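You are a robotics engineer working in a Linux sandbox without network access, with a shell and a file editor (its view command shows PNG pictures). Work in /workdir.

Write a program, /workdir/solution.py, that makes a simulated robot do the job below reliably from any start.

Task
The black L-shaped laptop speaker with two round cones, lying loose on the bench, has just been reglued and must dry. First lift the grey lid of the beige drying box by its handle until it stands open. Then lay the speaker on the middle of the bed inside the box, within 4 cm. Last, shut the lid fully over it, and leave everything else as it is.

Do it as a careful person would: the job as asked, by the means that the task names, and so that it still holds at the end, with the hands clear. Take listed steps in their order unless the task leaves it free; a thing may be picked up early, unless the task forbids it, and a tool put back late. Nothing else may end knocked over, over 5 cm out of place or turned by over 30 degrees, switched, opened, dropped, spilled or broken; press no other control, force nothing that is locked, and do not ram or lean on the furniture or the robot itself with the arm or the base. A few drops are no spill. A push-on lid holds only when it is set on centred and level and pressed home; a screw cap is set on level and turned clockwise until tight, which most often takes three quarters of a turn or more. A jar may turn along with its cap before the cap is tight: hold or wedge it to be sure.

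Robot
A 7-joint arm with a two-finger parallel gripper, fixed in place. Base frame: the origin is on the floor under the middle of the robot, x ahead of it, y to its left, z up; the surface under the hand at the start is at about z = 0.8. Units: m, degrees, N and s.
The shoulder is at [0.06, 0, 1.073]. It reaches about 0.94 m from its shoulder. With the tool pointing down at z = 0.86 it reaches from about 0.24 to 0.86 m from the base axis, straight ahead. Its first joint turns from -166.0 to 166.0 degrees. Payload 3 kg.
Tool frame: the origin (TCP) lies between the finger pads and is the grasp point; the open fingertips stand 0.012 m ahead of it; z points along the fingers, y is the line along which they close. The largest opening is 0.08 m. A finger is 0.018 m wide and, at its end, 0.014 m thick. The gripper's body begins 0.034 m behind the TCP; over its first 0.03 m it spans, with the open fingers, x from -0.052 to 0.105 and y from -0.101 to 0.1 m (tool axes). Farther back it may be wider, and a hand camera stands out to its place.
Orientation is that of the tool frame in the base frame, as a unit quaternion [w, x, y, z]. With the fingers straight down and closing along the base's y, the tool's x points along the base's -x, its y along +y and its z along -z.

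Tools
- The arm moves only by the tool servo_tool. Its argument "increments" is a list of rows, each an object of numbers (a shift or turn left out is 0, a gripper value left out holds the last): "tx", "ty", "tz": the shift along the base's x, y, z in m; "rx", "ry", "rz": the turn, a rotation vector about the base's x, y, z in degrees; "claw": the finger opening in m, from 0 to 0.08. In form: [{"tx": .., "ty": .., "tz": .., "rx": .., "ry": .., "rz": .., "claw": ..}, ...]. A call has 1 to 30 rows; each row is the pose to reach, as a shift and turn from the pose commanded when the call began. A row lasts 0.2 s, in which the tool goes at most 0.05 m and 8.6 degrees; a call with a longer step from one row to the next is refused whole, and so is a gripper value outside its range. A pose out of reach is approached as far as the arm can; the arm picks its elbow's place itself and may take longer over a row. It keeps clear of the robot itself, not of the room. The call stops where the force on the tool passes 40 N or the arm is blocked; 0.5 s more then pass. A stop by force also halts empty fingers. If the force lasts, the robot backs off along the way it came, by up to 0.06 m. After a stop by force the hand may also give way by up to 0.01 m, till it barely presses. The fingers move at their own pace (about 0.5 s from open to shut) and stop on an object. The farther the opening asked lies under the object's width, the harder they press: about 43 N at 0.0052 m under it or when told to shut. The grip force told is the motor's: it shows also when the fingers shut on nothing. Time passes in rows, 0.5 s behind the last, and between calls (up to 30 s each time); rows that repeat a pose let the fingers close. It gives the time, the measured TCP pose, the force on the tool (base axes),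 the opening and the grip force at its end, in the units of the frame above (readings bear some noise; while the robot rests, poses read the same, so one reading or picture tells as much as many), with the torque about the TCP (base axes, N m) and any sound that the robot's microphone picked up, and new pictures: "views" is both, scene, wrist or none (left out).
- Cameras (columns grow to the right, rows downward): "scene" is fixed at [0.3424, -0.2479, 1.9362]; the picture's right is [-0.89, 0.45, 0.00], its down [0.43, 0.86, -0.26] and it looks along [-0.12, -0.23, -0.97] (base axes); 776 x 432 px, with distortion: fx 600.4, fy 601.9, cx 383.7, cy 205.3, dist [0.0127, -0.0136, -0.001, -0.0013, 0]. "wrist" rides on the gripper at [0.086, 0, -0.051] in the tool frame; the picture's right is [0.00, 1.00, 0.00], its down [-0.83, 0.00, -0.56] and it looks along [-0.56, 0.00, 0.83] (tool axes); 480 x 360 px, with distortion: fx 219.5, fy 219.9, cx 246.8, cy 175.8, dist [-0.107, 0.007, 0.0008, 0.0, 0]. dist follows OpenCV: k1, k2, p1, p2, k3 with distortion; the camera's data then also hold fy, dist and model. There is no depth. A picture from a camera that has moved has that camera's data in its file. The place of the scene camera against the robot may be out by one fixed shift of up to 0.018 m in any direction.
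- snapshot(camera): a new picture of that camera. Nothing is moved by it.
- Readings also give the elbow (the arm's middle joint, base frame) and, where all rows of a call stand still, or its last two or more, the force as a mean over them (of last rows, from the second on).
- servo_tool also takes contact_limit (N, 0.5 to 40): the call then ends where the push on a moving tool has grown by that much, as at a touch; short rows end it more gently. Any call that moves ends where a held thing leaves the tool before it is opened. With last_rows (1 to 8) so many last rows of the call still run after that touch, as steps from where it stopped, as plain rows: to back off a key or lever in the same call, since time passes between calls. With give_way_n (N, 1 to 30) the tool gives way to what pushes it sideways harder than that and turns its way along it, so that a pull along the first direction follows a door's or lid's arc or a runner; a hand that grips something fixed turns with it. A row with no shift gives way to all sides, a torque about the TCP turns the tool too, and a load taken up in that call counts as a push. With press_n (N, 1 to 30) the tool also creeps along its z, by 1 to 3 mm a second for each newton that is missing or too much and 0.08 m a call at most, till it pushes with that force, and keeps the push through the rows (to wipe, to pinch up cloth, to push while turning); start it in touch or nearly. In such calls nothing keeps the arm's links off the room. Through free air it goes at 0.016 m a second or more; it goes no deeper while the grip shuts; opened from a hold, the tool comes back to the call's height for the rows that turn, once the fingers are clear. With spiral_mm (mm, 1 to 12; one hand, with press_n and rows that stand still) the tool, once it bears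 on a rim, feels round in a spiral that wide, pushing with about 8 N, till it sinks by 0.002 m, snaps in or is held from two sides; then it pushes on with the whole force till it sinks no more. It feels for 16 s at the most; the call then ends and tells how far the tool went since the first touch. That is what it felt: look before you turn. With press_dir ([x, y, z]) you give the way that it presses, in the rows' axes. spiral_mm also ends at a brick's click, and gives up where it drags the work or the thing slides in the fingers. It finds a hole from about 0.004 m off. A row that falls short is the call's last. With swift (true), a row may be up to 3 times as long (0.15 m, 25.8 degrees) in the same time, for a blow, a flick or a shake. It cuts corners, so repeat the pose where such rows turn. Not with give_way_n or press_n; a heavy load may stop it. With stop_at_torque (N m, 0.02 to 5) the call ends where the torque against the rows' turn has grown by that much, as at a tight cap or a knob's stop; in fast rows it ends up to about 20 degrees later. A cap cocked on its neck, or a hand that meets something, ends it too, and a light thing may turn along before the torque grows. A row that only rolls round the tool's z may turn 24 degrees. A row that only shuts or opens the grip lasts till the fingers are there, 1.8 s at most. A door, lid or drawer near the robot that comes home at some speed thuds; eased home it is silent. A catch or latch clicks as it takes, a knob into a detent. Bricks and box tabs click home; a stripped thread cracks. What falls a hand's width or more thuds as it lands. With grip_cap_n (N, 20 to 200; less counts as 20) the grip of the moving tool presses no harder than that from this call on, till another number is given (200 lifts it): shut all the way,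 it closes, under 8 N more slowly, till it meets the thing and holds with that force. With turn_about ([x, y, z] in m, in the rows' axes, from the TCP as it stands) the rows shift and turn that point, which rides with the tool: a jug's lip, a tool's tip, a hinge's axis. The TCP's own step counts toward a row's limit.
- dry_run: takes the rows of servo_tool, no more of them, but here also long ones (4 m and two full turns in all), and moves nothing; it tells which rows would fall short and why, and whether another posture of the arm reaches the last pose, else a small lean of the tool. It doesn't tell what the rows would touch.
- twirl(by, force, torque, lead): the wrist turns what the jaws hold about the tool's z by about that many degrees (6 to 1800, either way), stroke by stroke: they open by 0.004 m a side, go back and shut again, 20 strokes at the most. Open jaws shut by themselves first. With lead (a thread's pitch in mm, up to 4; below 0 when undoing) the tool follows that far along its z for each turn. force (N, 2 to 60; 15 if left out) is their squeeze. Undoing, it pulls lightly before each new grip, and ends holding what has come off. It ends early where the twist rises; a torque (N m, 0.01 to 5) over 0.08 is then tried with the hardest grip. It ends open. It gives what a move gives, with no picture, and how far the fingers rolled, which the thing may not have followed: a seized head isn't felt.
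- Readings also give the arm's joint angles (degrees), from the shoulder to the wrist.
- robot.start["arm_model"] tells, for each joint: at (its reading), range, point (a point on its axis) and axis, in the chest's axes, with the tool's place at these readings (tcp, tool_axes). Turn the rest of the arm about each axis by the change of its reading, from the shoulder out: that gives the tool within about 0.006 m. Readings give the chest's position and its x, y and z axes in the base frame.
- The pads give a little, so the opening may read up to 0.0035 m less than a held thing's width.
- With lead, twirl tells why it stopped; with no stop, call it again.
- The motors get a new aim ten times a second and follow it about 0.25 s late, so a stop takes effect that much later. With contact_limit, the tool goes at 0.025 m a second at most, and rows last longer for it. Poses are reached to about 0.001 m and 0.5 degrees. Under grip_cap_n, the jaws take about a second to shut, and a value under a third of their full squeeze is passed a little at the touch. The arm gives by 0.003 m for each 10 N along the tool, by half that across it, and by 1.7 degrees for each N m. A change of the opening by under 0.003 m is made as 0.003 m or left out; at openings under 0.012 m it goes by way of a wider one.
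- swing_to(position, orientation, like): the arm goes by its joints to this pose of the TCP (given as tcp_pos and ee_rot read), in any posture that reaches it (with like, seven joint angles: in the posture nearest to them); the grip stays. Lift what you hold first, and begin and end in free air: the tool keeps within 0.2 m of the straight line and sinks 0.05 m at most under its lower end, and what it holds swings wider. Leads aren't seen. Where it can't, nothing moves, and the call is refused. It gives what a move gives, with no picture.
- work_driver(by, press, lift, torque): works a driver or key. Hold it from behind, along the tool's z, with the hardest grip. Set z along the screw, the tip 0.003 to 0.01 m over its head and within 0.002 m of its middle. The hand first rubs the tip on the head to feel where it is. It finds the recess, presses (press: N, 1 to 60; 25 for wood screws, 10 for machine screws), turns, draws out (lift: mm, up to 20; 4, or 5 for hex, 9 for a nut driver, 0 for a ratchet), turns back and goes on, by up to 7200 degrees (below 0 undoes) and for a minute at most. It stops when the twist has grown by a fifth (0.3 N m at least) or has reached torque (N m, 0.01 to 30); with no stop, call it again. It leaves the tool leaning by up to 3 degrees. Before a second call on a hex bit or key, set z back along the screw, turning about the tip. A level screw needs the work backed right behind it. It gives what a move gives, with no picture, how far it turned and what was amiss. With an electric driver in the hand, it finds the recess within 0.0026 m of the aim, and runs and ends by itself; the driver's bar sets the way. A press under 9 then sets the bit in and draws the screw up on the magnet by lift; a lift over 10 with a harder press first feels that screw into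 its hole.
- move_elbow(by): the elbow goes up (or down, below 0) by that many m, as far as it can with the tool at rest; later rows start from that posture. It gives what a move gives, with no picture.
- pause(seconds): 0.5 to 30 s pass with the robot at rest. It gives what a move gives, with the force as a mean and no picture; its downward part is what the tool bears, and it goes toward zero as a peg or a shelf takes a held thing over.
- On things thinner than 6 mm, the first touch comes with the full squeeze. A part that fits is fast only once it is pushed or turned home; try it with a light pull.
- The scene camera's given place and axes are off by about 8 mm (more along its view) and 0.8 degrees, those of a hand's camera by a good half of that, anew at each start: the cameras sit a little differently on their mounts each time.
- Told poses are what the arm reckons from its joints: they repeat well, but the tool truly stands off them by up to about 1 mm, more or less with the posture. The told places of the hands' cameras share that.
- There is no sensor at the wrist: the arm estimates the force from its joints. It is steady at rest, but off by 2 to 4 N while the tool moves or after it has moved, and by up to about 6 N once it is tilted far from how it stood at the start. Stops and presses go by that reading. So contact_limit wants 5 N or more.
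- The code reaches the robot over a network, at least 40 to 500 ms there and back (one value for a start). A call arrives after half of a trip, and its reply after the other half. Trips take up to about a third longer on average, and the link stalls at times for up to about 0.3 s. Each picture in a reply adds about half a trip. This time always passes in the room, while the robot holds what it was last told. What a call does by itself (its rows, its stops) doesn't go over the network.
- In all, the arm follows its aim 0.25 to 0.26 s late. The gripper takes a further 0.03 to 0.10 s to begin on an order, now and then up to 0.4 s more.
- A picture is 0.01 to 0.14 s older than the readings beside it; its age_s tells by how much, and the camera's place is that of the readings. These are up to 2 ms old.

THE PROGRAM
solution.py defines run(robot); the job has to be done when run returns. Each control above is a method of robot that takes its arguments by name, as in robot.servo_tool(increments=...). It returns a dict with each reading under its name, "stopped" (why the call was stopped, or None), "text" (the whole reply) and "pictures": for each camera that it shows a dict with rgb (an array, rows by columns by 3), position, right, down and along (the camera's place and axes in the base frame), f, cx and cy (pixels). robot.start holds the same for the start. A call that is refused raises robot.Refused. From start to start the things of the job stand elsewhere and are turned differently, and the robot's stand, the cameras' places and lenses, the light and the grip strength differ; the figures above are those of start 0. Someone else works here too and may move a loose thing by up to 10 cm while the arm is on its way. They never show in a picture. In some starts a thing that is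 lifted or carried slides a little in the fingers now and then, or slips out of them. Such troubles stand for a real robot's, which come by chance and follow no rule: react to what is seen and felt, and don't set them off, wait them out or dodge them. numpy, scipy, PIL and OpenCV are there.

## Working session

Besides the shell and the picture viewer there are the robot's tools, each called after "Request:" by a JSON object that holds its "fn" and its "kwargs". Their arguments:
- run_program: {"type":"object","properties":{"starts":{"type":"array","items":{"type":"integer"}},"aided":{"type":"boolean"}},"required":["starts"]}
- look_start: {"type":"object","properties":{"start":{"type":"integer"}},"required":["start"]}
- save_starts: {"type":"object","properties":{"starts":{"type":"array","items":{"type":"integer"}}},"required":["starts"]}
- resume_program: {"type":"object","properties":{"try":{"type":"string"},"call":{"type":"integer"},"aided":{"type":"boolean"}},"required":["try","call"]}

Start 0 reads:
clock: 0.0
tcp_pos: [0.3616, -0.2555, 1.1932]
ee_rot: [0.0, -0.001, 1.0, 0.0]
wrist_force: [0.0, 0.0, 0.0]
wrist_torque: [0.0, 0.0, 0.0]
opening: 0.08
gripper_force: 0.1
joint angles: [-29.2, -30.2, -8.8, 130.1, -4.5, 79.9, -36.1]
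elbow: [-0.023, 0.0321, 1.3871]
chest position: [0.0002, -0.0001, 1.0729]
chest axes: [[1.0, 0.0002, 0.0], [-0.0002, 1.0, 0.0], [0.0, 0.0, 1.0]]
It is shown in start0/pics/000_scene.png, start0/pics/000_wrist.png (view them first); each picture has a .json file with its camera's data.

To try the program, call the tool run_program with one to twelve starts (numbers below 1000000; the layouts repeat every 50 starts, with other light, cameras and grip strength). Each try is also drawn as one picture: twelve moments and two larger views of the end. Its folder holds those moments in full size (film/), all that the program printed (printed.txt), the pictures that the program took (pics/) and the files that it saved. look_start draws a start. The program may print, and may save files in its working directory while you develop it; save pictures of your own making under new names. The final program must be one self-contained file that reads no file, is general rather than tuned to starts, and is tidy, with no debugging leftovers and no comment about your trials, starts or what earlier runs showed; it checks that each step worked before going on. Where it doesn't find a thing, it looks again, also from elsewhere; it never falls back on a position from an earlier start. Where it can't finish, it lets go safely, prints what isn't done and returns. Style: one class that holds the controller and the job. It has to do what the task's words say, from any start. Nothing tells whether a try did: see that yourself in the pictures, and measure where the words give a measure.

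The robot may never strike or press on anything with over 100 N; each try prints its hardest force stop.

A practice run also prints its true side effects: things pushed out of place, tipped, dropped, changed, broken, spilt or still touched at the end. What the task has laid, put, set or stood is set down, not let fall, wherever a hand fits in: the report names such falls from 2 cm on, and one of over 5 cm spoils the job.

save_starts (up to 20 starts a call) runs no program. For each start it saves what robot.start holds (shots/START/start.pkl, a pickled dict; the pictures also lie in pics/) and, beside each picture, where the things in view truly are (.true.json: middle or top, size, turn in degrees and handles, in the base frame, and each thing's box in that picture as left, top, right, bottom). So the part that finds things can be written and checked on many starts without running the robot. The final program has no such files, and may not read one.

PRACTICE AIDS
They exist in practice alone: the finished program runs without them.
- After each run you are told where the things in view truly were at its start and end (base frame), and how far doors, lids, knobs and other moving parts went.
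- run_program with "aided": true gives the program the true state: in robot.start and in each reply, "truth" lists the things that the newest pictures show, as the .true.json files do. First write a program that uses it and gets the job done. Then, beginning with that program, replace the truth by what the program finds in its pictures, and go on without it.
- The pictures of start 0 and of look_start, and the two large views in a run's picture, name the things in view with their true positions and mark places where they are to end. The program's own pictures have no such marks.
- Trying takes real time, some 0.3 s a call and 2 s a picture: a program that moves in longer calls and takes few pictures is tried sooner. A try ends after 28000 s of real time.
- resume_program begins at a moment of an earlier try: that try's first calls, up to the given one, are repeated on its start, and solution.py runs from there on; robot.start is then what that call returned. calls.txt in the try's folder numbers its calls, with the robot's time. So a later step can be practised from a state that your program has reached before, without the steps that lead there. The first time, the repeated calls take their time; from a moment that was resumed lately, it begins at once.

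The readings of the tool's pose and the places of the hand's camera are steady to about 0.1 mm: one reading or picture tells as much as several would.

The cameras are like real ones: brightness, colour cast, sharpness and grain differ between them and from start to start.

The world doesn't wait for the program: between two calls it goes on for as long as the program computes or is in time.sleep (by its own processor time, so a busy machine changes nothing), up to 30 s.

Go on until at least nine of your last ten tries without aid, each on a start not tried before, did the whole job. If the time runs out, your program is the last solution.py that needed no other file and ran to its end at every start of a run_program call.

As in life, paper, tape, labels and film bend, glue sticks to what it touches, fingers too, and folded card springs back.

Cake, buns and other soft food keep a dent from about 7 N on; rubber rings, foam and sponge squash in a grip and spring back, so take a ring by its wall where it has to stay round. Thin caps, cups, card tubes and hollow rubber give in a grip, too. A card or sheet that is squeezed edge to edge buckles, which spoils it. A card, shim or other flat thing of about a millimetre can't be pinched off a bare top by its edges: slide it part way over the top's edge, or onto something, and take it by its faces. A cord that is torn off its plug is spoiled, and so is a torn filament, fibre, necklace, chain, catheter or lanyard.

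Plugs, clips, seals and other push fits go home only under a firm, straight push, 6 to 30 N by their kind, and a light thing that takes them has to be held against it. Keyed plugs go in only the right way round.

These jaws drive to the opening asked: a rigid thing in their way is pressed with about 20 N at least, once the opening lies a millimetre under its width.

```bash
cd /workdir; ls -laR . | head -50; cat start0/pics/*.json; python3 -V; nproc; free -g
```

```text
.:
total 16
drwxr-xr-x  4 agent agent 4096 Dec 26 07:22 .
drwxr-xr-x 22 root  root  4096 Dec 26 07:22 ..
drwxr-xr-x  2 agent agent 4096 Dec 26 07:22 pics
drwxr-xr-x  3 agent agent 4096 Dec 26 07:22 start0

./pics:
total 8
drwxr-xr-x 2 agent agent 4096 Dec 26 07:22 .
drwxr-xr-x 4 agent agent 4096 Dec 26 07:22 ..

./start0:
total 12
drwxr-xr-x 3 agent agent 4096 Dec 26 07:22 .
drwxr-xr-x 4 agent agent 4096 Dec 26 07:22 ..
drwxr-xr-x 2 agent agent 4096 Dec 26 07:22 pics

./start0/pics:
total 720
drwxr-xr-x 2 agent agent   4096 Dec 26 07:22 .
drwxr-xr-x 3 agent agent   4096 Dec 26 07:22 ..
-rw-r--r-- 1 agent agent    276 Jan  1  1970 000_scene.json
-rw-r--r-- 1 agent agent 492898 Jan  1  1970 000_scene.png
-rw-r--r-- 1 agent agent    269 Jan  1  1970 000_wrist.json
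-rw-r--r-- 1 agent agent 222627 Jan  1  1970 000_wrist.png
{"position": [0.3424, -0.2479, 1.9362], "right": [-0.8937, 0.4486, 0.0], "down": [0.433, 0.8626, -0.2615], "along": [-0.1173, -0.2337, -0.9652], "f": 600.4, "cx": 383.7, "cy": 205.3, "fy": 601.9, "dist": [0.0127, -0.0136, -0.001, -0.0013, 0], "model": "radial", "age_s": 0.04}{"position": [0.2751, -0.2562, 1.244], "right": [-0.0019, 1.0, -0.0001], "down": [0.8269, 0.0016, 0.5624], "along": [0.5624, 0.0011, -0.8269], "f": 219.5, "cx": 246.8, "cy": 175.8, "fy": 219.9, "dist": [-0.107, 0.007, 0.0008, 0.0, 0], "model": "radial", "age_s": 0.048}Python 3.13.15
2
               total        used        free      shared  buff/cache   available
Mem:               3           0           3           0           0           3
Swap:              0           0           0
```

View /workdir/start0/pics/000_scene.png

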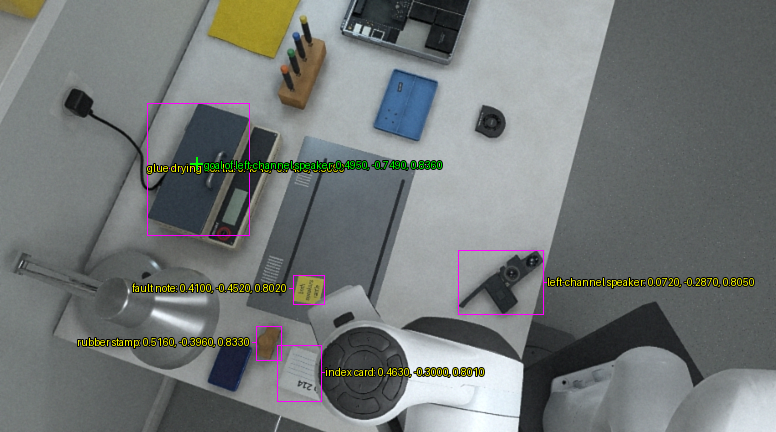

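View /workdir/start0/pics/000_wrist.png

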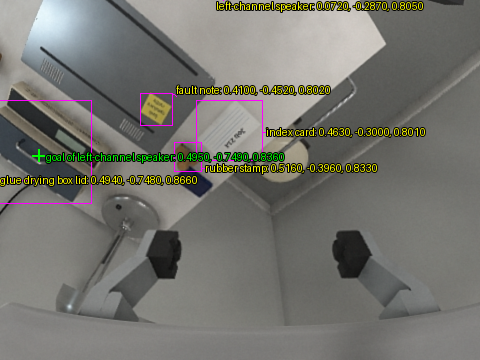

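Request:
{"fn": "save_starts", "kwargs": {"starts": [0,1,2,3,4,5,6,7,8,9,10,11,12,13,14,15,16,17,18,19]}}

```text
shots/0: start.pkl, pics/000_scene.true.json, pics/000_wrist.true.json
shots/1: start.pkl, pics/000_scene.true.json, pics/000_wrist.true.json
shots/2: start.pkl, pics/000_scene.true.json, pics/000_wrist.true.json
shots/3: start.pkl, pics/000_scene.true.json, pics/000_wrist.true.json
shots/4: start.pkl, pics/000_scene.true.json, pics/000_wrist.true.json
shots/5: start.pkl, pics/000_scene.true.json, pics/000_wrist.true.json
shots/6: start.pkl, pics/000_scene.true.json, pics/000_wrist.true.json
shots/7: start.pkl, pics/000_scene.true.json, pics/000_wrist.true.json
shots/8: start.pkl, pics/000_scene.true.json, pics/000_wrist.true.json
shots/9: start.pkl, pics/000_scene.true.json, pics/000_wrist.true.json
shots/10: start.pkl, pics/000_scene.true.json, pics/000_wrist.true.json
shots/11: start.pkl, pics/000_scene.true.json, pics/000_wrist.true.json
shots/12: start.pkl, pics/000_scene.true.json, pics/000_wrist.true.json
shots/13: start.pkl, pics/000_scene.true.json, pics/000_wrist.true.json
shots/14: start.pkl, pics/000_scene.true.json, pics/000_wrist.true.json
shots/15: start.pkl, pics/000_scene.true.json, pics/000_wrist.true.json
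shots/16: start.pkl, pics/000_scene.true.json, pics/000_wrist.true.json
shots/17: start.pkl, pics/000_scene.true.json, pics/000_wrist.true.json
shots/18: start.pkl, pics/000_scene.true.json, pics/000_wrist.true.json
shots/19: start.pkl, pics/000_scene.true.json, pics/000_wrist.true.json
```

```bash
cd /workdir; ls -R shots | head -30; cat shots/0/pics/*.true.json
```

```text
shots:
0
1
10
11
12
13
14
15
16
17
18
19
2
3
4
5
6
7
8
9

shots/0:
pics
start.pkl

shots/0/pics:
000_scene.json
000_scene.png
000_scene.true.json
{"time_s": 0.0, "things": [{"name": "glue drying box lid", "centre": [0.494, -0.748, 0.866], "handles": [[0.467, -0.721, 0.894]], "moves": "turns", "axis": [0.71, 0.71, 0.0], "pivot": [0.533, -0.788, 0.867], "now": -0.0, "shut_open": [0.0, 100.0], "box": [147, 103, 249, 235]}, {"name": "left-channel speaker", "centre": [0.072, -0.287, 0.805], "size": [0.188, 0.072, 0.011], "yaw": -169.0, "tilt": 0, "foot_top_z": [0.8, 0.811], "box": [458, 250, 543, 314]}, {"name": "glue drying box bed", "top": [0.495, -0.749, 0.836], "size": [0.234, 0.097], "yaw": -135.0}, {"name": "index card", "centre": [0.463, -0.3, 0.801], "size": [0.127, 0.076, 0.002], "yaw": -45.0, "tilt": 0, "foot_top_z": [0.8, 0.802], "box": [277, 345, 321, 401]}, {"name": "rubber stamp", "centre": [0.516, -0.396, 0.833], "size": [0.056, 0.027, 0.066], "yaw": -135.0, "tilt": 0, "foot_top_z": [0.8, 0.866], "box": [256, 326, 281, 360]}, {"name": "fault note", "centre": [0.41, -0.452, 0.802], "size": [0.05, 0.05, 0.0], "yaw": -127.0, "tilt": 0, "foot_top_z": [0.802, 0.802], "box": [293, 275, 324, 304]}]}{"time_s": 0.0, "things": [{"name": "glue drying box lid", "centre": [0.494, -0.748, 0.866], "handles": [[0.467, -0.721, 0.894]], "moves": "turns", "axis": [0.71, 0.71, 0.0], "pivot": [0.533, -0.788,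 0.867], "now": -0.0, "shut_open": [0.0, 100.0], "box": [-13, 100, 91, 203]}, {"name": "left-channel speaker", "centre": [0.072, -0.287, 0.805], "size": [0.188, 0.072, 0.011], "yaw": -169.0, "tilt": 0, "foot_top_z": [0.8, 0.811], "box": [216, -59, 230, -32]}, {"name": "glue drying box bed", "top": [0.495, -0.749, 0.836], "size": [0.234, 0.097], "yaw": -135.0}, {"name": "index card", "centre": [0.463, -0.3, 0.801], "size": [0.127, 0.076, 0.002], "yaw": -45.0, "tilt": 0, "foot_top_z": [0.8, 0.802], "box": [196, 100, 262, 160]}, {"name": "rubber stamp", "centre": [0.516, -0.396, 0.833], "size": [0.056, 0.027, 0.066], "yaw": -135.0, "tilt": 0, "foot_top_z": [0.8, 0.866], "box": [174, 142, 201, 171]}, {"name": "fault note", "centre": [0.41, -0.452, 0.802], "size": [0.05, 0.05, 0.0], "yaw": -127.0, "tilt": 0, "foot_top_z": [0.802, 0.802], "box": [140, 93, 172, 125]}]}
```

Request:
{"fn": "save_starts", "kwargs": {"starts": [20,21,22,23,24,25,26,27,28,29,30,31,32,33,34,35,36,37,38,39]}}

```text
shots/20: start.pkl, pics/000_scene.true.json, pics/000_wrist.true.json
shots/21: start.pkl, pics/000_scene.true.json, pics/000_wrist.true.json
shots/22: start.pkl, pics/000_scene.true.json, pics/000_wrist.true.json
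shots/23: start.pkl, pics/000_scene.true.json, pics/000_wrist.true.json
shots/24: start.pkl, pics/000_scene.true.json, pics/000_wrist.true.json
shots/25: start.pkl, pics/000_scene.true.json, pics/000_wrist.true.json
shots/26: start.pkl, pics/000_scene.true.json, pics/000_wrist.true.json
shots/27: start.pkl, pics/000_scene.true.json, pics/000_wrist.true.json
shots/28: start.pkl, pics/000_scene.true.json, pics/000_wrist.true.json
shots/29: start.pkl, pics/000_scene.true.json, pics/000_wrist.true.json
shots/30: start.pkl, pics/000_scene.true.json, pics/000_wrist.true.json
shots/31: start.pkl, pics/000_scene.true.json, pics/000_wrist.true.json
shots/32: start.pkl, pics/000_scene.true.json, pics/000_wrist.true.json
shots/33: start.pkl, pics/000_scene.true.json, pics/000_wrist.true.json
shots/34: start.pkl, pics/000_scene.true.json, pics/000_wrist.true.json
shots/35: start.pkl, pics/000_scene.true.json, pics/000_wrist.true.json
shots/36: start.pkl, pics/000_scene.true.json, pics/000_wrist.true.json
shots/37: start.pkl, pics/000_scene.true.json, pics/000_wrist.true.json
shots/38: start.pkl, pics/000_scene.true.json, pics/000_wrist.true.json
shots/39: start.pkl, pics/000_scene.true.json, pics/000_wrist.true.json
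```

```bash
cd /workdir; cat > t_list.py <<'E'
import pickle, json, glob, numpy as np, os
np.set_printoptions(precision=3, suppress=True, linewidth=200)
s=pickle.load(open('shots/0/start.pkl','rb'))
for k,v in s.items():
    if k=='pictures':
        for c,p in v.items(): print(c,{a:(b.shape if a=='rgb' else b) for a,b in p.items()})
    else: print(k,v)
for i in sorted(int(d) for d in os.listdir('shots')):
    s=pickle.load(open(f'shots/{i}/start.pkl','rb'))
    T={}
    for c in ('wrist','scene'):
        for t in json.load(open(f'shots/{i}/pics/000_{c}.true.json'))['things']: T[t['name']]=t
    l=T.get('glue drying box lid'); b=T.get('glue drying box bed'); sp=[v for k,v in T.items() if 'speaker' in k]
    print(i,'tcp',s['tcp_pos'],s['ee_rot'],'lid',l and (l['centre'],l['handles'],l['pivot'],l['shut_open']),'bed',b and (b['top'],b['size'],b['yaw']),[(x['name'],x['centre'],x['size'],x['yaw']) for x in sp], [k for k in T if 'speaker' not in k and 'glue' not in k])
E
python3 t_list.py
```

```text
stopped None
text clock: 0.0
tcp_pos: [0.3616, -0.2555, 1.1932]
ee_rot: [0.0, -0.001, 1.0, 0.0]
wrist_force: [0.0, 0.0, 0.0]
wrist_torque: [0.0, 0.0, 0.0]
opening: 0.08
gripper_force: 0.1
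joint angles: [-29.2, -30.2, -8.8, 130.1, -4.5, 79.9, -36.1]
elbow: [-0.023, 0.0321, 1.3871]
chest position: [0.0002, -0.0001, 1.0729]
chest axes: [[1.0, 0.0002, 0.0], [-0.0002, 1.0, 0.0], [0.0, 0.0, 1.0]]
clock 0.0
tcp_pos [0.3616, -0.2555, 1.1932]
ee_rot [0.0, -0.001, 1.0, 0.0]
wrist_force [0.0, 0.0, 0.0]
wrist_torque [0.0, 0.0, 0.0]
opening 0.08
gripper_force 0.1
joint angles [-29.2, -30.2, -8.8, 130.1, -4.5, 79.9, -36.1]
elbow [-0.023, 0.0321, 1.3871]
chest position [0.0002, -0.0001, 1.0729]
chest axes [[1.0, 0.0002, 0.0], [-0.0002, 1.0, 0.0], [0.0, 0.0, 1.0]]
scene {'position': array([ 0.342, -0.248,  1.936]), 'right': array([-0.894,  0.449,  0.   ]), 'down': array([ 0.433,  0.863, -0.262]), 'along': array([-0.117, -0.234, -0.965]), 'f': 600.4, 'cx': 383.7, 'cy': 205.3, 'fy': 601.9, 'dist': array([ 0.013, -0.014, -0.001, -0.001,  0.   ]), 'model': 'radial', 'age_s': 0.04, 'rgb': (432, 776, 3)}
wrist {'position': array([ 0.275, -0.256,  1.244]), 'right': array([-0.002,  1.   , -0.   ]), 'down': array([0.827, 0.002, 0.562]), 'along': array([ 0.562,  0.001, -0.827]), 'f': 219.5, 'cx': 246.8, 'cy': 175.8, 'fy': 219.9, 'dist': array([-0.107,  0.007,  0.001,  0.   ,  0.   ]), 'model': 'radial', 'age_s': 0.048, 'rgb': (360, 480, 3)}
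arm_model {'at': [-29.16, -30.18, -8.8, 130.09, -4.51, 79.86, -36.07], 'range': [[-164.0, 164.0], [-99.0, 99.0], [-164.0, 164.0], [6.0, 174.0], [-164.0, 164.0], [-33.0, 179.0], [-209.0, 119.0]], 'point': [[0.06, 0.0, 0.0], [0.06, 0.0, 0.0], [-0.0787, 0.0774, 0.2732], [-0.0233, 0.032, 0.3141], [0.2904, -0.2038, 0.3273], [0.2904, -0.2038, 0.3273], [0.3616, -0.2555, 0.2202]], 'axis': [[0.0, 0.0, 1.0], [0.4872, 0.8733, 0.0], [-0.4391, 0.245, 0.8644], [0.597, 0.7986, 0.0769], [0.7964, -0.5784, -0.1766], [0.5875, 0.8092, -0.0005], [-0.0008, -0.0001, -1.0]], 'slides': [False, False, False, False, False, False, False], 'tcp': [0.3615, -0.2555, 0.1202], 'tool_axes': [[-1.0, -0.0014, 0.0008], [-0.0014, 1.0, -0.0001], [-0.0008, -0.0001, -1.0]]}
0 tcp [0.3616, -0.2555, 1.1932] [0.0, -0.001, 1.0, 0.0] lid ([0.494, -0.748, 0.866], [[0.467, -0.721, 0.894]], [0.533, -0.788, 0.867], [0.0, 100.0]) bed ([0.495, -0.749, 0.836], [0.234, 0.097], -135.0) [('left-channel speaker', [0.072, -0.287, 0.805], [0.188, 0.072, 0.011], -169.0)] ['index card', 'rubber stamp', 'fault note']
1 tcp [0.3434, 0.1923, 1.1999] [-0.001, -0.001, 1.0, -0.001] lid ([0.878, 0.22, 0.866], [[0.84, 0.22, 0.894]], [0.934, 0.22, 0.867], [0.0, 100.0]) bed ([0.88, 0.22, 0.836], [0.234, 0.097], -90.0) [('left-channel speaker', [0.397, 0.115, 0.805], [0.188, 0.072, 0.011], -110.0)] []
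2 tcp [-0.213, -0.3553, 1.1969] [0.0, 0.0, 1.0, 0.0] lid ([0.07, -0.878, 0.866], [[0.07, -0.84, 0.894]], [0.07, -0.934, 0.867], [0.0, 100.0]) bed ([0.07, -0.88, 0.836], [0.234, 0.097], 180.0) [('left-channel speaker', [0.098, -0.282, 0.805], [0.188, 0.072, 0.011], -174.0)] ['right-hand fan wheel', 'right-hand laptop fan', 'screw tray']
3 tcp [0.4686, -0.2467, 1.1459] [0.0, 0.0, 1.0, 0.0] lid ([0.741, -0.5, 0.866], [[0.714, -0.474, 0.894]], [0.781, -0.54, 0.867], [0.0, 100.0]) bed ([0.742, -0.502, 0.836], [0.234, 0.097], -135.0) [('left-channel speaker', [0.306, -0.157, 0.805], [0.188, 0.072, 0.011], 170.0)] ['bottom cover', 'fault note', 'star driver', 'screw tray', 'five point driver', 'rubber stamp']
4 tcp [0.1865, -0.4606, 1.109] [0.0, 0.0, 1.0, 0.0] lid ([0.494, -0.748, 0.866], [[0.467, -0.721, 0.894]], [0.533, -0.788, 0.867], [0.0, 100.0]) bed ([0.495, -0.749, 0.836], [0.234, 0.097], -135.0) [('left-channel speaker', [-0.001, -0.394, 0.805], [0.188, 0.072, 0.011], 70.0)] ['bottom cover', 'fault note', 'screw tray', 'right-hand laptop fan', 'right-hand fan wheel', 'star driver', 'battery link', 'rubber stamp', 'index card']
5 tcp [0.4379, -0.0895, 1.1192] [0.0, 0.0, 1.0, 0.0] lid ([0.878, 0.32, 0.866], [[0.84, 0.32, 0.894]], [0.934, 0.32, 0.867], [0.0, 100.0]) bed ([0.88, 0.32, 0.836], [0.234, 0.097], -90.0) [('left-channel speaker', [0.25, 0.281, 0.805], [0.188, 0.072, 0.011], -101.0)] ['right-hand fan wheel', 'right-hand laptop fan', 'battery link', 'screw tray', 'laptop', 'port board', 'flat driver', 'cross driver', 'logic board', 'five point driver', 'star driver']
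6 tcp [0.2825, -0.2597, 1.1771] [0.0, 0.0, 1.0, 0.0] lid ([0.706, -0.536, 0.866], [[0.679, -0.509, 0.894]], [0.745, -0.575, 0.867], [0.0, 100.0]) bed ([0.707, -0.537, 0.836], [0.234, 0.097], -135.0) [('left-channel speaker', [0.328, -0.233, 0.805], [0.188, 0.072, 0.011], -143.0)] ['right-hand laptop fan', 'right-hand fan wheel', 'screw tray']
7 tcp [0.2916, -0.4722, 1.1054] [0.0, -0.001, 1.0, 0.0] lid ([0.847, -0.394, 0.866], [[0.82, -0.368, 0.894]], [0.887, -0.434, 0.867], [0.0, 100.0]) bed ([0.848, -0.395, 0.836], [0.234, 0.097], -135.0) [('left-channel speaker', [0.362, 0.015, 0.805], [0.188, 0.072, 0.011], -141.0)] ['laptop', 'port board', 'battery link', 'laptop lid', 'flat driver', 'screw tray', 'cross driver', 'logic board', 'five point driver', 'right-hand fan wheel', 'right-hand laptop fan', 'star driver', 'driver block']
8 tcp [0.5051, -0.1091, 1.1133] [0.0, 0.0, 1.0, 0.0] lid ([0.67, -0.571, 0.866], [[0.644, -0.544, 0.894]], [0.71, -0.611, 0.867], [0.0, 100.0]) bed ([0.672, -0.572, 0.836], [0.234, 0.097], -135.0) [('left-channel speaker', [0.23, -0.216, 0.805], [0.188, 0.072, 0.011], 103.0)] ['index card', 'fault note', 'rubber stamp', 'bottom cover', 'ink pad']
9 tcp [0.3259, 0.2846, 1.1945] [0.0, 0.0, 1.0, 0.0] lid ([0.878, 0.12, 0.866], [[0.84, 0.12, 0.894]], [0.934, 0.12, 0.867], [0.0, 100.0]) bed ([0.88, 0.12, 0.836], [0.234, 0.097], -90.0) [('left-channel speaker', [0.302, 0.243, 0.805], [0.188, 0.072, 0.011], -83.0)] []
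10 tcp [0.4374, -0.1113, 1.1331] [0.0, 0.0, 1.0, 0.0] lid ([0.878, 0.02, 0.866], [[0.84, 0.02, 0.894]], [0.934, 0.02, 0.867], [0.0, 100.0]) bed ([0.88, 0.02, 0.836], [0.234, 0.097], -90.0) [('left-channel speaker', [0.271, -0.147, 0.805], [0.188, 0.072, 0.011], -78.0)] ['right-hand laptop fan', 'right-hand fan wheel', 'screw tray', 'battery link', 'bottom cover', 'star driver', 'five point driver', 'cross driver']
11 tcp [0.3877, -0.1568, 1.1521] [0.0, -0.003, 1.0, -0.001] lid ([0.878, 0.12, 0.866], [[0.84, 0.12, 0.894]], [0.934, 0.12, 0.867], [0.0, 100.0]) bed ([0.88, 0.12, 0.836], [0.234, 0.097], -90.0) [('left-channel speaker', [0.345, 0.181, 0.805], [0.188, 0.072, 0.011], -15.0)] ['right-hand fan wheel', 'right-hand laptop fan', 'screw tray']
12 tcp [0.1542, -0.431, 1.0958] [0.0, 0.0, 1.0, -0.001] lid ([0.493, -0.748, 0.866], [[0.467, -0.721, 0.894]], [0.533, -0.788, 0.867], [0.0, 100.0]) bed None [('left-channel speaker', [0.001, -0.392, 0.805], [0.188, 0.072, 0.011], 20.0)] ['bottom cover', 'fault note', 'right-hand laptop fan', 'right-hand fan wheel', 'screw tray', 'battery link', 'index card']
13 tcp [0.3712, 0.085, 1.1618] [0.0, 0.0, 1.0, 0.0] lid ([0.776, -0.465, 0.866], [[0.75, -0.438, 0.894]], [0.816, -0.505, 0.867], [0.0, 100.0]) bed ([0.777, -0.466, 0.836], [0.234, 0.097], -135.0) [('left-channel speaker', [0.307, -0.114, 0.805], [0.188, 0.072, 0.011], -169.0)] []
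14 tcp [0.4471, 0.2144, 1.1722] [0.0, 0.0, 1.0, 0.0] lid ([0.878, 0.12, 0.866], [[0.84, 0.12, 0.894]], [0.934, 0.12, 0.867], [0.0, 100.0]) bed ([0.88, 0.12, 0.836], [0.234, 0.097], -90.0) [('left-channel speaker', [0.382, 0.218, 0.805], [0.188, 0.072, 0.011], -137.0)] ['bottom cover', 'fault note', 'index card', 'rubber stamp']
15 tcp [0.3967, 0.0503, 1.1527] [0.0, 0.0, 1.0, -0.001] lid ([0.878, 0.22, 0.866], [[0.84, 0.22, 0.894]], [0.934, 0.22, 0.867], [0.0, 100.0]) bed ([0.88, 0.22, 0.836], [0.234, 0.097], -90.0) [('left-channel speaker', [0.305, 0.135, 0.805], [0.188, 0.072, 0.011], -21.0)] ['right-hand laptop fan', 'right-hand fan wheel', 'screw tray', 'battery link']
16 tcp [0.4148, 0.147, 1.1833] [0.0, 0.0, 1.0, 0.0] lid ([0.878, 0.12, 0.866], [[0.84, 0.12, 0.894]], [0.934, 0.12, 0.867], [0.0, 100.0]) bed ([0.88, 0.12, 0.836], [0.234, 0.097], -90.0) [('left-channel speaker', [0.408, 0.181, 0.805], [0.188, 0.072, 0.011], 85.0)] ['bottom cover', 'fault note']
17 tcp [0.3954, 0.025, 1.1977] [0.0, 0.0, 1.0, 0.0] lid ([0.878, 0.12, 0.866], [[0.84, 0.12, 0.894]], [0.934, 0.12, 0.867], [0.0, 100.0]) bed ([0.88, 0.12, 0.836], [0.234, 0.097], -90.0) [('left-channel speaker', [0.325, 0.194, 0.805], [0.188, 0.072, 0.011], 24.0)] ['right-hand laptop fan', 'right-hand fan wheel']
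18 tcp [0.3509, -0.2277, 1.1979] [0.0, -0.002, 1.0, -0.001] lid ([0.878, -0.08, 0.866], [[0.84, -0.08, 0.894]], [0.934, -0.08, 0.867], [0.0, 100.0]) bed ([0.879, -0.08, 0.836], [0.234, 0.097], -90.0) [('left-channel speaker', [0.303, -0.166, 0.805], [0.188, 0.072, 0.011], 68.0)] ['right-hand laptop fan', 'right-hand fan wheel']
19 tcp [0.3982, 0.1002, 1.1277] [0.0, 0.0, 1.0, 0.0] lid ([0.878, 0.12, 0.866], [[0.84, 0.12, 0.894]], [0.934, 0.12, 0.867], [0.0, 100.0]) bed ([0.88, 0.12, 0.836], [0.234, 0.097], -90.0) [('left-channel speaker', [0.38, 0.201, 0.805], [0.188, 0.072, 0.011], -85.0)] ['bottom cover', 'right-hand laptop fan', 'right-hand fan wheel', 'fault note', 'screw tray']
20 tcp [0.3292, -0.3217, 1.1762] [0.0, 0.0, 1.0, 0.0] lid ([0.705, -0.536, 0.866], [[0.679, -0.509, 0.894]], [0.745, -0.576, 0.867], [0.0, 100.0]) bed ([0.707, -0.537, 0.836], [0.234, 0.097], -135.0) [('left-channel speaker', [0.233, -0.186, 0.805], [0.188, 0.072, 0.011], -65.0)] ['screw tray', 'right-hand laptop fan', 'right-hand fan wheel', 'bottom cover', 'star driver', 'battery link', 'five point driver']
21 tcp [0.4173, 0.0532, 1.1674] [0.0, 0.0, 1.0, 0.0] lid ([0.878, 0.07, 0.866], [[0.84, 0.07, 0.894]], [0.934, 0.07, 0.867], [0.0, 100.0]) bed ([0.88, 0.07, 0.836], [0.234, 0.097], -90.0) [('left-channel speaker', [0.352, 0.108, 0.805], [0.188, 0.072, 0.011], -16.0)] ['bottom cover', 'fault note']
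22 tcp [0.4525, 0.0516, 1.17] [0.0, 0.0, 1.0, 0.0] lid ([0.878, 0.07, 0.866], [[0.84, 0.07, 0.894]], [0.934, 0.07, 0.867], [0.0, 100.0]) bed ([0.88, 0.07, 0.836], [0.234, 0.097], -90.0) [('left-channel speaker', [0.322, -0.117, 0.805], [0.188, 0.072, 0.011], 0.0)] ['bottom cover', 'fault note']
23 tcp [-0.1474, -0.5039, 1.1635] [0.0, 0.0, 1.0, 0.0] lid ([0.17, -0.878, 0.866], [[0.17, -0.84, 0.894]], [0.17, -0.934, 0.867], [0.0, 100.0]) bed ([0.17, -0.88, 0.836], [0.234, 0.097], 180.0) [('left-channel speaker', [0.019, -0.295, 0.805], [0.188, 0.072, 0.011], 113.0)] ['battery link', 'screw tray', 'flat driver', 'right-hand fan wheel', 'right-hand laptop fan', 'cross driver', 'five point driver', 'star driver', 'port board', 'driver block', 'laptop']
24 tcp [0.3433, 0.4411, 1.1313] [0.0, 0.0, 1.0, 0.0] lid ([0.878, 0.12, 0.866], [[0.84, 0.12, 0.894]], [0.934, 0.12, 0.867], [0.0, 100.0]) bed ([0.88, 0.12, 0.836], [0.234, 0.097], -90.0) [('left-channel speaker', [0.381, 0.047, 0.805], [0.188, 0.072, 0.011], 121.0)] ['index card', 'rubber stamp']
25 tcp [0.274, -0.3563, 1.1858] [0.001, 0.0, 1.0, -0.001] lid ([0.67, -0.571, 0.866], [[0.643, -0.544, 0.894]], [0.71, -0.611, 0.867], [0.0, 100.0]) bed ([0.671, -0.572, 0.836], [0.234, 0.097], -135.0) [('left-channel speaker', [0.238, -0.247, 0.805], [0.188, 0.072, 0.011], 83.0)] ['right-hand laptop fan', 'right-hand fan wheel', 'screw tray', 'battery link', 'bottom cover', 'star driver']
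26 tcp [0.4754, -0.0055, 1.155] [0.0, 0.0, 1.0, 0.0] lid ([0.878, 0.22, 0.866], [[0.84, 0.22, 0.894]], [0.934, 0.22, 0.867], [0.0, 100.0]) bed ([0.88, 0.22, 0.836], [0.234, 0.097], -90.0) [('left-channel speaker', [0.294, 0.163, 0.805], [0.188, 0.072, 0.011], 33.0)] ['screw tray', 'right-hand fan wheel', 'right-hand laptop fan', 'battery link', 'star driver', 'five point driver', 'cross driver', 'flat driver', 'port board']
27 tcp [0.3552, -0.3304, 1.1] [0.0, 0.0, 1.0, 0.0] lid ([0.705, -0.536, 0.866], [[0.679, -0.509, 0.894]], [0.745, -0.576, 0.867], [0.0, 100.0]) bed ([0.707, -0.537, 0.836], [0.234, 0.097], -135.0) [('left-channel speaker', [0.355, -0.096, 0.805], [0.188, 0.072, 0.011], 74.0)] ['bottom cover', 'screw tray', 'right-hand laptop fan', 'right-hand fan wheel', 'battery link', 'star driver', 'five point driver', 'cross driver', 'fault note', 'flat driver', 'driver block']
28 tcp [0.459, 0.3064, 1.1396] [0.001, -0.002, 1.0, 0.0] lid ([0.878, -0.08, 0.866], [[0.84, -0.08, 0.894]], [0.934, -0.08, 0.867], [0.0, 100.0]) bed ([0.88, -0.08, 0.836], [0.234, 0.097], -90.0) [('left-channel speaker', [0.267, -0.215, 0.805], [0.188, 0.072, 0.011], -164.0)] ['index card', 'rubber stamp', 'ink pad', 'fault note']
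29 tcp [0.461, -0.0337, 1.1709] [0.0, 0.0, 1.0, 0.0] lid ([0.878, 0.22, 0.866], [[0.84, 0.22, 0.894]], [0.934, 0.22, 0.867], [0.0, 100.0]) bed ([0.88, 0.22, 0.836], [0.234, 0.097], -90.0) [('left-channel speaker', [0.338, 0.161, 0.805], [0.188, 0.072, 0.011], -173.0)] ['right-hand fan wheel', 'screw tray', 'right-hand laptop fan', 'battery link', 'five point driver', 'star driver', 'cross driver', 'flat driver', 'port board']
30 tcp [0.551, -0.0453, 1.1646] [0.0, 0.0, 1.0, 0.0] lid ([0.878, 0.12, 0.866], [[0.84, 0.12, 0.894]], [0.934, 0.12, 0.867], [0.0, 100.0]) bed ([0.88, 0.12, 0.836], [0.234, 0.097], -90.0) [('left-channel speaker', [0.366, -0.018, 0.805], [0.188, 0.072, 0.011], 167.0)] ['star driver', 'five point driver', 'cross driver', 'screw tray', 'flat driver', 'battery link', 'bottom cover', 'right-hand fan wheel', 'right-hand laptop fan', 'driver block', 'port board']
31 tcp [0.2995, -0.2552, 1.1942] [0.0, 0.001, 1.0, 0.0] lid ([0.705, -0.536, 0.866], [[0.679, -0.509, 0.894]], [0.745, -0.576, 0.867], [0.0, 100.0]) bed ([0.707, -0.537, 0.836], [0.234, 0.097], -135.0) [('left-channel speaker', [0.194, -0.248, 0.805], [0.188, 0.072, 0.011], 143.0)] ['right-hand laptop fan', 'right-hand fan wheel']
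32 tcp [0.3873, -0.2018, 1.1927] [0.0, 0.0, 1.0, 0.0] lid ([0.878, 0.12, 0.866], [[0.84, 0.12, 0.894]], [0.934, 0.12, 0.867], [0.0, 100.0]) bed ([0.88, 0.12, 0.836], [0.234, 0.097], -90.0) [('left-channel speaker', [0.328, -0.045, 0.805], [0.188, 0.072, 0.011], -24.0)] ['right-hand fan wheel', 'right-hand laptop fan', 'screw tray', 'battery link']
33 tcp [0.3414, 0.3523, 1.1652] [0.0, 0.0, 1.0, 0.0] lid ([0.878, 0.07, 0.866], [[0.84, 0.07, 0.894]], [0.934, 0.07, 0.867], [0.0, 100.0]) bed ([0.88, 0.07, 0.836], [0.234, 0.097], -90.0) [('left-channel speaker', [0.382, -0.076, 0.805], [0.188, 0.072, 0.011], -103.0)] ['index card']
34 tcp [0.1787, -0.3755, 1.1552] [0.0, 0.0, 1.0, 0.0] lid ([0.705, -0.536, 0.866], [[0.679, -0.509, 0.894]], [0.745, -0.576, 0.867], [0.0, 100.0]) bed ([0.707, -0.537, 0.836], [0.234, 0.097], -135.0) [('left-channel speaker', [0.305, -0.094, 0.805], [0.188, 0.072, 0.011], 3.0)] ['right-hand fan wheel', 'right-hand laptop fan', 'screw tray', 'battery link']
35 tcp [0.3406, 0.2604, 1.2042] [0.0, 0.0, 1.0, 0.0] lid ([0.878, 0.07, 0.866], [[0.84, 0.07, 0.894]], [0.934, 0.07, 0.867], [0.0, 100.0]) bed ([0.88, 0.07, 0.836], [0.234, 0.097], -90.0) [('left-channel speaker', [0.335, 0.153, 0.805], [0.188, 0.072, 0.011], -135.0)] []
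36 tcp [0.4209, 0.1909, 1.1006] [0.001, 0.001, 1.0, 0.001] lid ([0.878, 0.22, 0.866], [[0.84, 0.22, 0.894]], [0.934, 0.22, 0.867], [0.0, 100.0]) bed ([0.88, 0.22, 0.836], [0.234, 0.097], -90.0) [('left-channel speaker', [0.4, 0.188, 0.805], [0.188, 0.072, 0.011], -63.0)] ['bottom cover', 'fault note', 'right-hand laptop fan', 'right-hand fan wheel', 'screw tray', 'battery link']
37 tcp [0.4938, -0.0739, 1.1836] [0.0, 0.0, 1.0, 0.0] lid ([0.878, 0.12, 0.866], [[0.84, 0.12, 0.894]], [0.934, 0.12, 0.867], [0.0, 100.0]) bed ([0.88, 0.12, 0.836], [0.234, 0.097], -90.0) [('left-channel speaker', [0.332, -0.064, 0.805], [0.188, 0.072, 0.011], 16.0)] ['screw tray', 'battery link', 'star driver', 'five point driver', 'right-hand fan wheel', 'right-hand laptop fan', 'cross driver', 'flat driver']
38 tcp [0.3992, 0.1175, 1.1592] [-0.001, 0.0, 1.0, 0.0] lid ([0.878, 0.12, 0.866], [[0.84, 0.12, 0.894]], [0.934, 0.12, 0.867], [0.0, 100.0]) bed ([0.88, 0.12, 0.836], [0.234, 0.097], -90.0) [('left-channel speaker', [0.304, 0.187, 0.805], [0.188, 0.072, 0.011], 107.0)] ['bottom cover', 'fault note']
39 tcp [0.1654, -0.5018, 1.1837] [0.0, 0.0, 1.0, 0.0] lid ([0.494, -0.748, 0.866], [[0.467, -0.721, 0.894]], [0.533, -0.788, 0.867], [0.0, 100.0]) bed ([0.495, -0.749, 0.836], [0.234, 0.097], -135.0) [('left-channel speaker', [0.0, -0.346, 0.805], [0.188, 0.072, 0.011], -148.0)] ['bottom cover', 'screw tray', 'star driver']
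```

```bash
cd /workdir; mkdir -p view; cat > montage.py <<'E'
import pickle, sys, numpy as np, cv2
def mont(ids, cam, name, cols=3, sc=1.0):
    ims=[]
    for i in ids:
        s=pickle.load(open(f'shots/{i}/start.pkl','rb'))
        im=s['pictures'][cam]['rgb'][:,:,::-1].copy()
        if cam=='scene':
            h,w=im.shape[:2]; c=np.zeros((480,860,3),np.uint8); c[:min(h,480),:min(w,860)]=im[:480,:860]; im=c
        im=cv2.resize(im,None,fx=sc,fy=sc,interpolation=cv2.INTER_AREA)
        cv2.putText(im,str(i),(5,25),0,0.9,(0,0,255),2)
        ims.append(im)
    while len(ims)%cols: ims.append(ims[0]*0)
    cv2.imwrite(name,np.vstack([np.hstack(ims[k:k+cols]) for k in range(0,len(ims),cols)]))
if __name__=='__main__':
    mont(range(0,12),'scene','view/m0.png',3,0.75)
    mont(range(12,24),'scene','view/m1.png',3,0.75)
    mont(range(24,40),'scene','view/m2.png',4,0.58)
E
python3 montage.py; python3 - <<'E'
import pickle,numpy as np
np.set_printoptions(precision=3, suppress=True, linewidth=200)
for i in range(40):
    s=pickle.load(open(f'/workdir/shots/{i}/start.pkl','rb'))
    p=s['pictures']['scene'];w=s['pictures']['wrist']
    print(i,p['rgb'].shape,p['position'],p['along'],p['f'],w['rgb'].shape,w['f'],w['dist'],s['chest position'],s['arm_model']['point'][0], s['joint angles'])
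E
```

```text
0 (432, 776, 3) [ 0.342 -0.248  1.936] [-0.117 -0.234 -0.965] 600.4 (360, 480, 3) 219.5 [-0.107  0.007  0.001  0.     0.   ] [0.0002, -0.0001, 1.0729] [0.06, 0.0, 0.0] [-29.2, -30.2, -8.8, 130.1, -4.5, 79.9, -36.1]
1 (432, 776, 3) [ 0.543 -0.088  1.827] [ 0.026  0.292 -0.956] 600.4 (360, 480, 3) 219.5 [-0.107  0.007  0.001  0.     0.   ] [0.0001, -0.0001, 1.073] [0.06, 0.0, 0.0] [27.6, -39.4, 4.8, 135.9, 3.1, 83.5, 30.9]
2 (432, 776, 3) [-0.164 -0.544  1.911] [ 0.248 -0.08  -0.965] 600.4 (360, 480, 3) 219.5 [-0.107  0.007  0.001  0.     0.   ] [-0.0001, 0.0001, 1.0729] [0.06, 0.0, 0.0] [-124.1, -20.4, -2.9, 121.7, -1.0, 78.7, -126.7]
3 (432, 776, 3) [ 0.274 -0.554  1.824] [ 0.303  0.23  -0.925] 600.4 (360, 480, 3) 219.5 [-0.107  0.007  0.001  0.     0.   ] [0.0001, -0.0, 1.0732] [0.06, 0.0, 0.0] [14.9, -20.0, -40.8, 123.3, -13.6, 72.6, -20.1]
4 (432, 776, 3) [-0.095 -0.801  2.207] [ 0.21   0.234 -0.949] 600.4 (360, 480, 3) 219.5 [-0.107  0.007  0.001  0.     0.   ] [-0.0, -0.0, 1.0729] [0.06, 0.0, 0.0] [-72.4, -13.6, -2.1, 128.0, -0.5, 65.6, -74.2]
5 (432, 776, 3) [ 0.632 -0.05   1.907] [-0.114  0.278 -0.954] 600.4 (360, 480, 3) 219.5 [-0.107  0.007  0.001  0.     0.   ] [0.0001, 0.0001, 1.073] [0.06, 0.0, 0.0] [-12.2, -30.2, -1.0, 141.3, -0.5, 68.8, -12.8]
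6 (432, 776, 3) [ 0.711 -0.091  1.8  ] [-0.231 -0.263 -0.937] 600.4 (360, 480, 3) 219.5 [-0.107  0.007  0.001  0.     0.   ] [-0.0001, 0.0, 1.0731] [0.06, 0.0, 0.0] [-28.0, -41.6, -16.0, 139.4, -10.7, 81.3, -38.4]
7 (432, 776, 3) [ 0.585 -0.172  1.944] [ 0.065 -0.052 -0.997] 418.4 (360, 480, 3) 219.5 [-0.107  0.007  0.001  0.     0.   ] [-0.0, -0.0, 1.0729] [0.06, 0.0, 0.0] [-60.3, -5.1, -3.5, 119.4, -0.4, 65.7, -63.7]
8 (432, 776, 3) [ 0.259 -0.361  1.904] [ 0.233 -0.024 -0.972] 484.5 (360, 480, 3) 219.5 [-0.107  0.007  0.001  0.     0.   ] [0.0, -0.0001, 1.0731] [0.06, 0.0, 0.0] [-11.9, -17.2, -1.7, 130.9, -0.5, 66.2, -13.3]
9 (432, 776, 3) [ 0.524 -0.089  1.889] [ 0.017  0.285 -0.958] 585.2 (360, 480, 3) 219.5 [-0.107  0.007  0.001  0.     0.   ] [-0.0, -0.0001, 1.0731] [0.06, 0.0, 0.0] [42.9, -30.8, 3.2, 130.7, 1.6, 80.1, 45.4]
10 (432, 776, 3) [ 0.517 -0.335  2.249] [-0.03   0.187 -0.982] 600.4 (360, 480, 3) 219.5 [-0.107  0.007  0.001  0.     0.   ] [0.0002, 0.0001, 1.0729] [0.06, 0.0, 0.0] [-15.4, -29.6, -0.9, 138.8, -0.4, 70.8, -16.1]
11 (432, 776, 3) [ 0.56  -0.214  1.86 ] [ 0.091  0.394 -0.915] 600.4 (360, 480, 3) 219.5 [-0.107  0.007  0.001  0.     0.   ] [-0.0001, -0.0001, 1.0731] [0.06, 0.0, 0.0] [-22.8, -35.7, -2.2, 140.5, -1.4, 75.1, -24.7]
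12 (432, 776, 3) [-0.183 -0.53   1.846] [ 0.451  0.089 -0.888] 542.0 (360, 480, 3) 219.5 [-0.107  0.007  0.001  0.     0.   ] [-0.0001, -0.0, 1.0729] [0.06, 0.0, 0.0] [-75.2, -19.6, -2.3, 135.8, -0.9, 63.7, -77.0]
13 (432, 776, 3) [ 0.582 -0.202  1.906] [-0.006 -0.1   -0.995] 600.4 (360, 480, 3) 219.5 [-0.107  0.007  0.001  0.     0.   ] [-0.0, -0.0, 1.0729] [0.06, 0.0, 0.0] [14.4, -43.6, 0.7, 144.2, 0.5, 79.4, 14.8]
14 (432, 776, 3) [ 0.445 -0.281  2.156] [ 0.091  0.369 -0.925] 600.4 (360, 480, 3) 219.5 [-0.107  0.007  0.001  0.     0.   ] [-0.0, 0.0, 1.073] [0.06, 0.0, 0.0] [27.9, -21.3, 1.0, 126.1, 0.4, 75.2, 28.7]
15 (432, 776, 3) [0.502 0.319 1.899] [ 0.12  -0.141 -0.983] 600.4 (360, 480, 3) 219.5 [-0.107  0.007  0.001  0.     0.   ] [-0.0, 0.0002, 1.073] [0.06, 0.0, 0.0] [6.4, -40.0, 1.7, 143.3, 1.0, 76.7, 7.4]
16 (432, 776, 3) [0.688 0.192 1.863] [-0.052 -0.041 -0.998] 600.4 (360, 480, 3) 219.5 [-0.107  0.007  0.001  0.     0.   ] [0.0002, 0.0001, 1.073] [0.06, 0.0, 0.0] [18.8, -31.9, 2.9, 133.2, 1.6, 78.7, 21.0]
17 (432, 776, 3) [0.524 0.438 1.856] [ 0.018 -0.317 -0.948] 586.9 (360, 480, 3) 219.5 [-0.107  0.007  0.001  0.     0.   ] [0.0, 0.0003, 1.0731] [0.06, 0.0, 0.0] [1.8, -40.5, 1.8, 137.1, 1.2, 83.5, 3.0]
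18 (432, 776, 3) [0.489 0.058 1.899] [ 0.136 -0.172 -0.976] 600.4 (360, 480, 3) 219.5 [-0.107  0.007  0.001  0.     0.   ] [0.0002, 0.0, 1.0731] [0.06, 0.0, 0.0] [-28.0, -34.8, -7.6, 132.9, -4.4, 81.6, -33.8]
19 (432, 776, 3) [0.487 0.477 1.823] [ 0.072 -0.364 -0.929] 600.4 (360, 480, 3) 219.5 [-0.107  0.007  0.001  0.     0.   ] [-0.0001, -0.0, 1.0728] [0.06, 0.0, 0.0] [14.7, -37.3, 1.5, 145.2, 0.9, 72.1, 15.6]
20 (432, 776, 3) [ 0.576 -0.053  1.873] [-0.09  -0.335 -0.938] 600.4 (360, 480, 3) 219.5 [-0.107  0.007  0.001  0.     0.   ] [-0.0001, 0.0, 1.073] [0.06, 0.0, 0.0] [-20.8, -28.2, -24.1, 128.8, -11.4, 77.5, -39.8]
21 (432, 776, 3) [0.444 0.29  1.861] [ 0.109 -0.262 -0.959] 600.4 (360, 480, 3) 219.5 [-0.107  0.007  0.001  0.     0.   ] [-0.0, 0.0001, 1.0731] [0.06, 0.0, 0.0] [4.4, -36.2, 3.2, 138.6, 1.9, 77.6, 6.6]
22 (432, 776, 3) [ 0.279 -0.203  2.217] [ 0.251  0.158 -0.955] 569.1 (360, 480, 3) 219.5 [-0.107  0.007  0.001  0.     0.   ] [0.0, -0.0001, 1.073] [0.06, 0.0, 0.0] [4.2, -29.7, 2.7, 133.4, 1.4, 76.2, 6.2]
23 (432, 776, 3) [ 0.14  -0.54   1.922] [-0.029  0.006 -1.   ] 337.0 (360, 480, 3) 219.5 [-0.107  0.007  0.001  0.     0.   ] [-0.0, -0.0, 1.073] [0.06, 0.0, 0.0] [-109.5, -3.2, -2.8, 108.6, -0.2, 74.6, -112.2]
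24 (432, 776, 3) [0.411 0.029 1.885] [ 0.246  0.105 -0.964] 458.7 (360, 480, 3) 219.5 [-0.107  0.007  0.001  0.     0.   ] [-0.0001, -0.0, 1.0729] [0.06, 0.0, 0.0] [57.0, -6.2, 0.2, 116.8, 0.0, 69.4, 57.3]
25 (432, 776, 3) [ 0.568 -0.417  1.877] [-0.093  0.031 -0.995] 570.0 (360, 480, 3) 219.5 [-0.107  0.007  0.001  0.     0.   ] [0.0001, 0.0001, 1.0731] [0.06, 0.0, 0.0] [-56.4, -26.2, -2.1, 128.4, -0.9, 77.7, -58.1]
26 (432, 776, 3) [0.563 0.17  1.915] [ 0.052  0.033 -0.998] 453.6 (360, 480, 3) 219.5 [-0.107  0.007  0.001  0.     0.   ] [0.0002, -0.0001, 1.073] [0.06, 0.0, 0.0] [-0.5, -26.0, -0.2, 132.7, -0.1, 73.3, -0.7]
27 (432, 776, 3) [ 0.69  -0.115  1.872] [-0.198 -0.176 -0.964] 574.7 (360, 480, 3) 219.5 [-0.107  0.007  0.001  0.     0.   ] [0.0002, -0.0001, 1.073] [0.06, 0.0, 0.0] [3.4, -28.7, -45.9, 134.0, -21.8, 68.3, -30.4]
28 (432, 776, 3) [ 0.404 -0.186  1.938] [ 0.104  0.071 -0.992] 362.0 (360, 480, 3) 219.5 [-0.107  0.007  0.001  0.     0.   ] [0.0001, 0.0001, 1.073] [0.06, 0.0, 0.0] [37.2, -10.2, 0.3, 119.9, 0.0, 70.1, 37.3]
29 (432, 776, 3) [0.546 0.305 1.886] [ 0.102 -0.119 -0.988] 600.4 (360, 480, 3) 219.5 [-0.107  0.007  0.001  0.     0.   ] [0.0002, -0.0001, 1.0729] [0.06, 0.0, 0.0] [-2.3, -28.5, -2.0, 132.4, -1.0, 76.1, -3.8]
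30 (432, 776, 3) [ 0.537 -0.192  1.845] [ 0.01   0.287 -0.958] 595.1 (360, 480, 3) 219.5 [-0.107  0.007  0.001  0.     0.   ] [-0.0, 0.0, 1.0731] [0.06, 0.0, 0.0] [-3.7, -12.3, -1.4, 118.4, -0.3, 73.9, -5.0]
31 (432, 776, 3) [ 0.225 -0.54   1.86 ] [ 0.285  0.157 -0.946] 600.4 (360, 480, 3) 219.5 [-0.107  0.007  0.001  0.     0.   ] [-0.0001, -0.0001, 1.0731] [0.06, 0.0, 0.0] [-30.6, -39.1, -12.0, 135.9, -7.6, 82.7, -38.9]
32 (432, 776, 3) [0.559 0.061 1.909] [ 0.091 -0.002 -0.996] 439.4 (360, 480, 3) 219.5 [-0.107  0.007  0.001  0.     0.   ] [0.0, -0.0, 1.073] [0.06, 0.0, 0.0] [-26.7, -31.8, -3.9, 131.7, -2.1, 80.1, -29.6]
33 (432, 776, 3) [0.469 0.129 1.881] [ 0.201 -0.139 -0.97 ] 576.1 (360, 480, 3) 219.5 [-0.107  0.007  0.001  0.     0.   ] [0.0001, 0.0, 1.0729] [0.06, 0.0, 0.0] [49.4, -19.7, 1.7, 125.7, 0.6, 74.1, 50.8]
34 (432, 776, 3) [ 0.467 -0.184  1.915] [ 0.068 -0.159 -0.985] 419.2 (360, 480, 3) 219.5 [-0.107  0.007  0.001  0.     0.   ] [0.0003, -0.0002, 1.0728] [0.06, 0.0, 0.0] [-70.6, -30.0, -1.6, 135.9, -0.8, 74.1, -71.7]
35 (432, 776, 3) [ 0.604 -0.185  1.857] [-0.083  0.312 -0.946] 600.4 (360, 480, 3) 219.5 [-0.107  0.007  0.001  0.     0.   ] [0.0001, -0.0001, 1.0729] [0.06, 0.0, 0.0] [38.8, -32.0, 3.2, 130.2, 1.7, 81.8, 41.2]
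36 (432, 776, 3) [0.598 0.127 1.859] [-0.014  0.067 -0.998] 600.4 (360, 480, 3) 219.5 [-0.107  0.007  0.001  0.     0.   ] [-0.0001, -0.0001, 1.073] [0.06, 0.0, 0.0] [27.4, -25.8, 0.5, 140.6, 0.2, 65.1, 27.8]
37 (432, 776, 3) [0.483 0.367 1.848] [ 0.166 -0.348 -0.922] 600.4 (360, 480, 3) 219.5 [-0.107  0.007  0.001  0.     0.   ] [-0.0002, -0.0001, 1.0731] [0.06, 0.0, 0.0] [-6.9, -21.8, -2.4, 124.8, -0.9, 77.0, -8.9]
38 (432, 776, 3) [0.531 0.277 1.913] [ 0.013 -0.122 -0.993] 562.9 (360, 480, 3) 219.5 [-0.107  0.007  0.001  0.     0.   ] [-0.0001, -0.0002, 1.073] [0.06, 0.0, 0.0] [15.1, -36.5, 3.2, 140.0, 2.0, 76.6, 17.2]
39 (432, 776, 3) [ 0.147 -0.413  1.932] [ 0.069 -0.084 -0.994] 324.9 (360, 480, 3) 219.5 [-0.107  0.007  0.001  0.     0.   ] [0.0, -0.0, 1.0729] [0.06, 0.0, 0.0] [-75.3, -9.0, -2.7, 112.1, -0.4, 76.9, -77.8]
```

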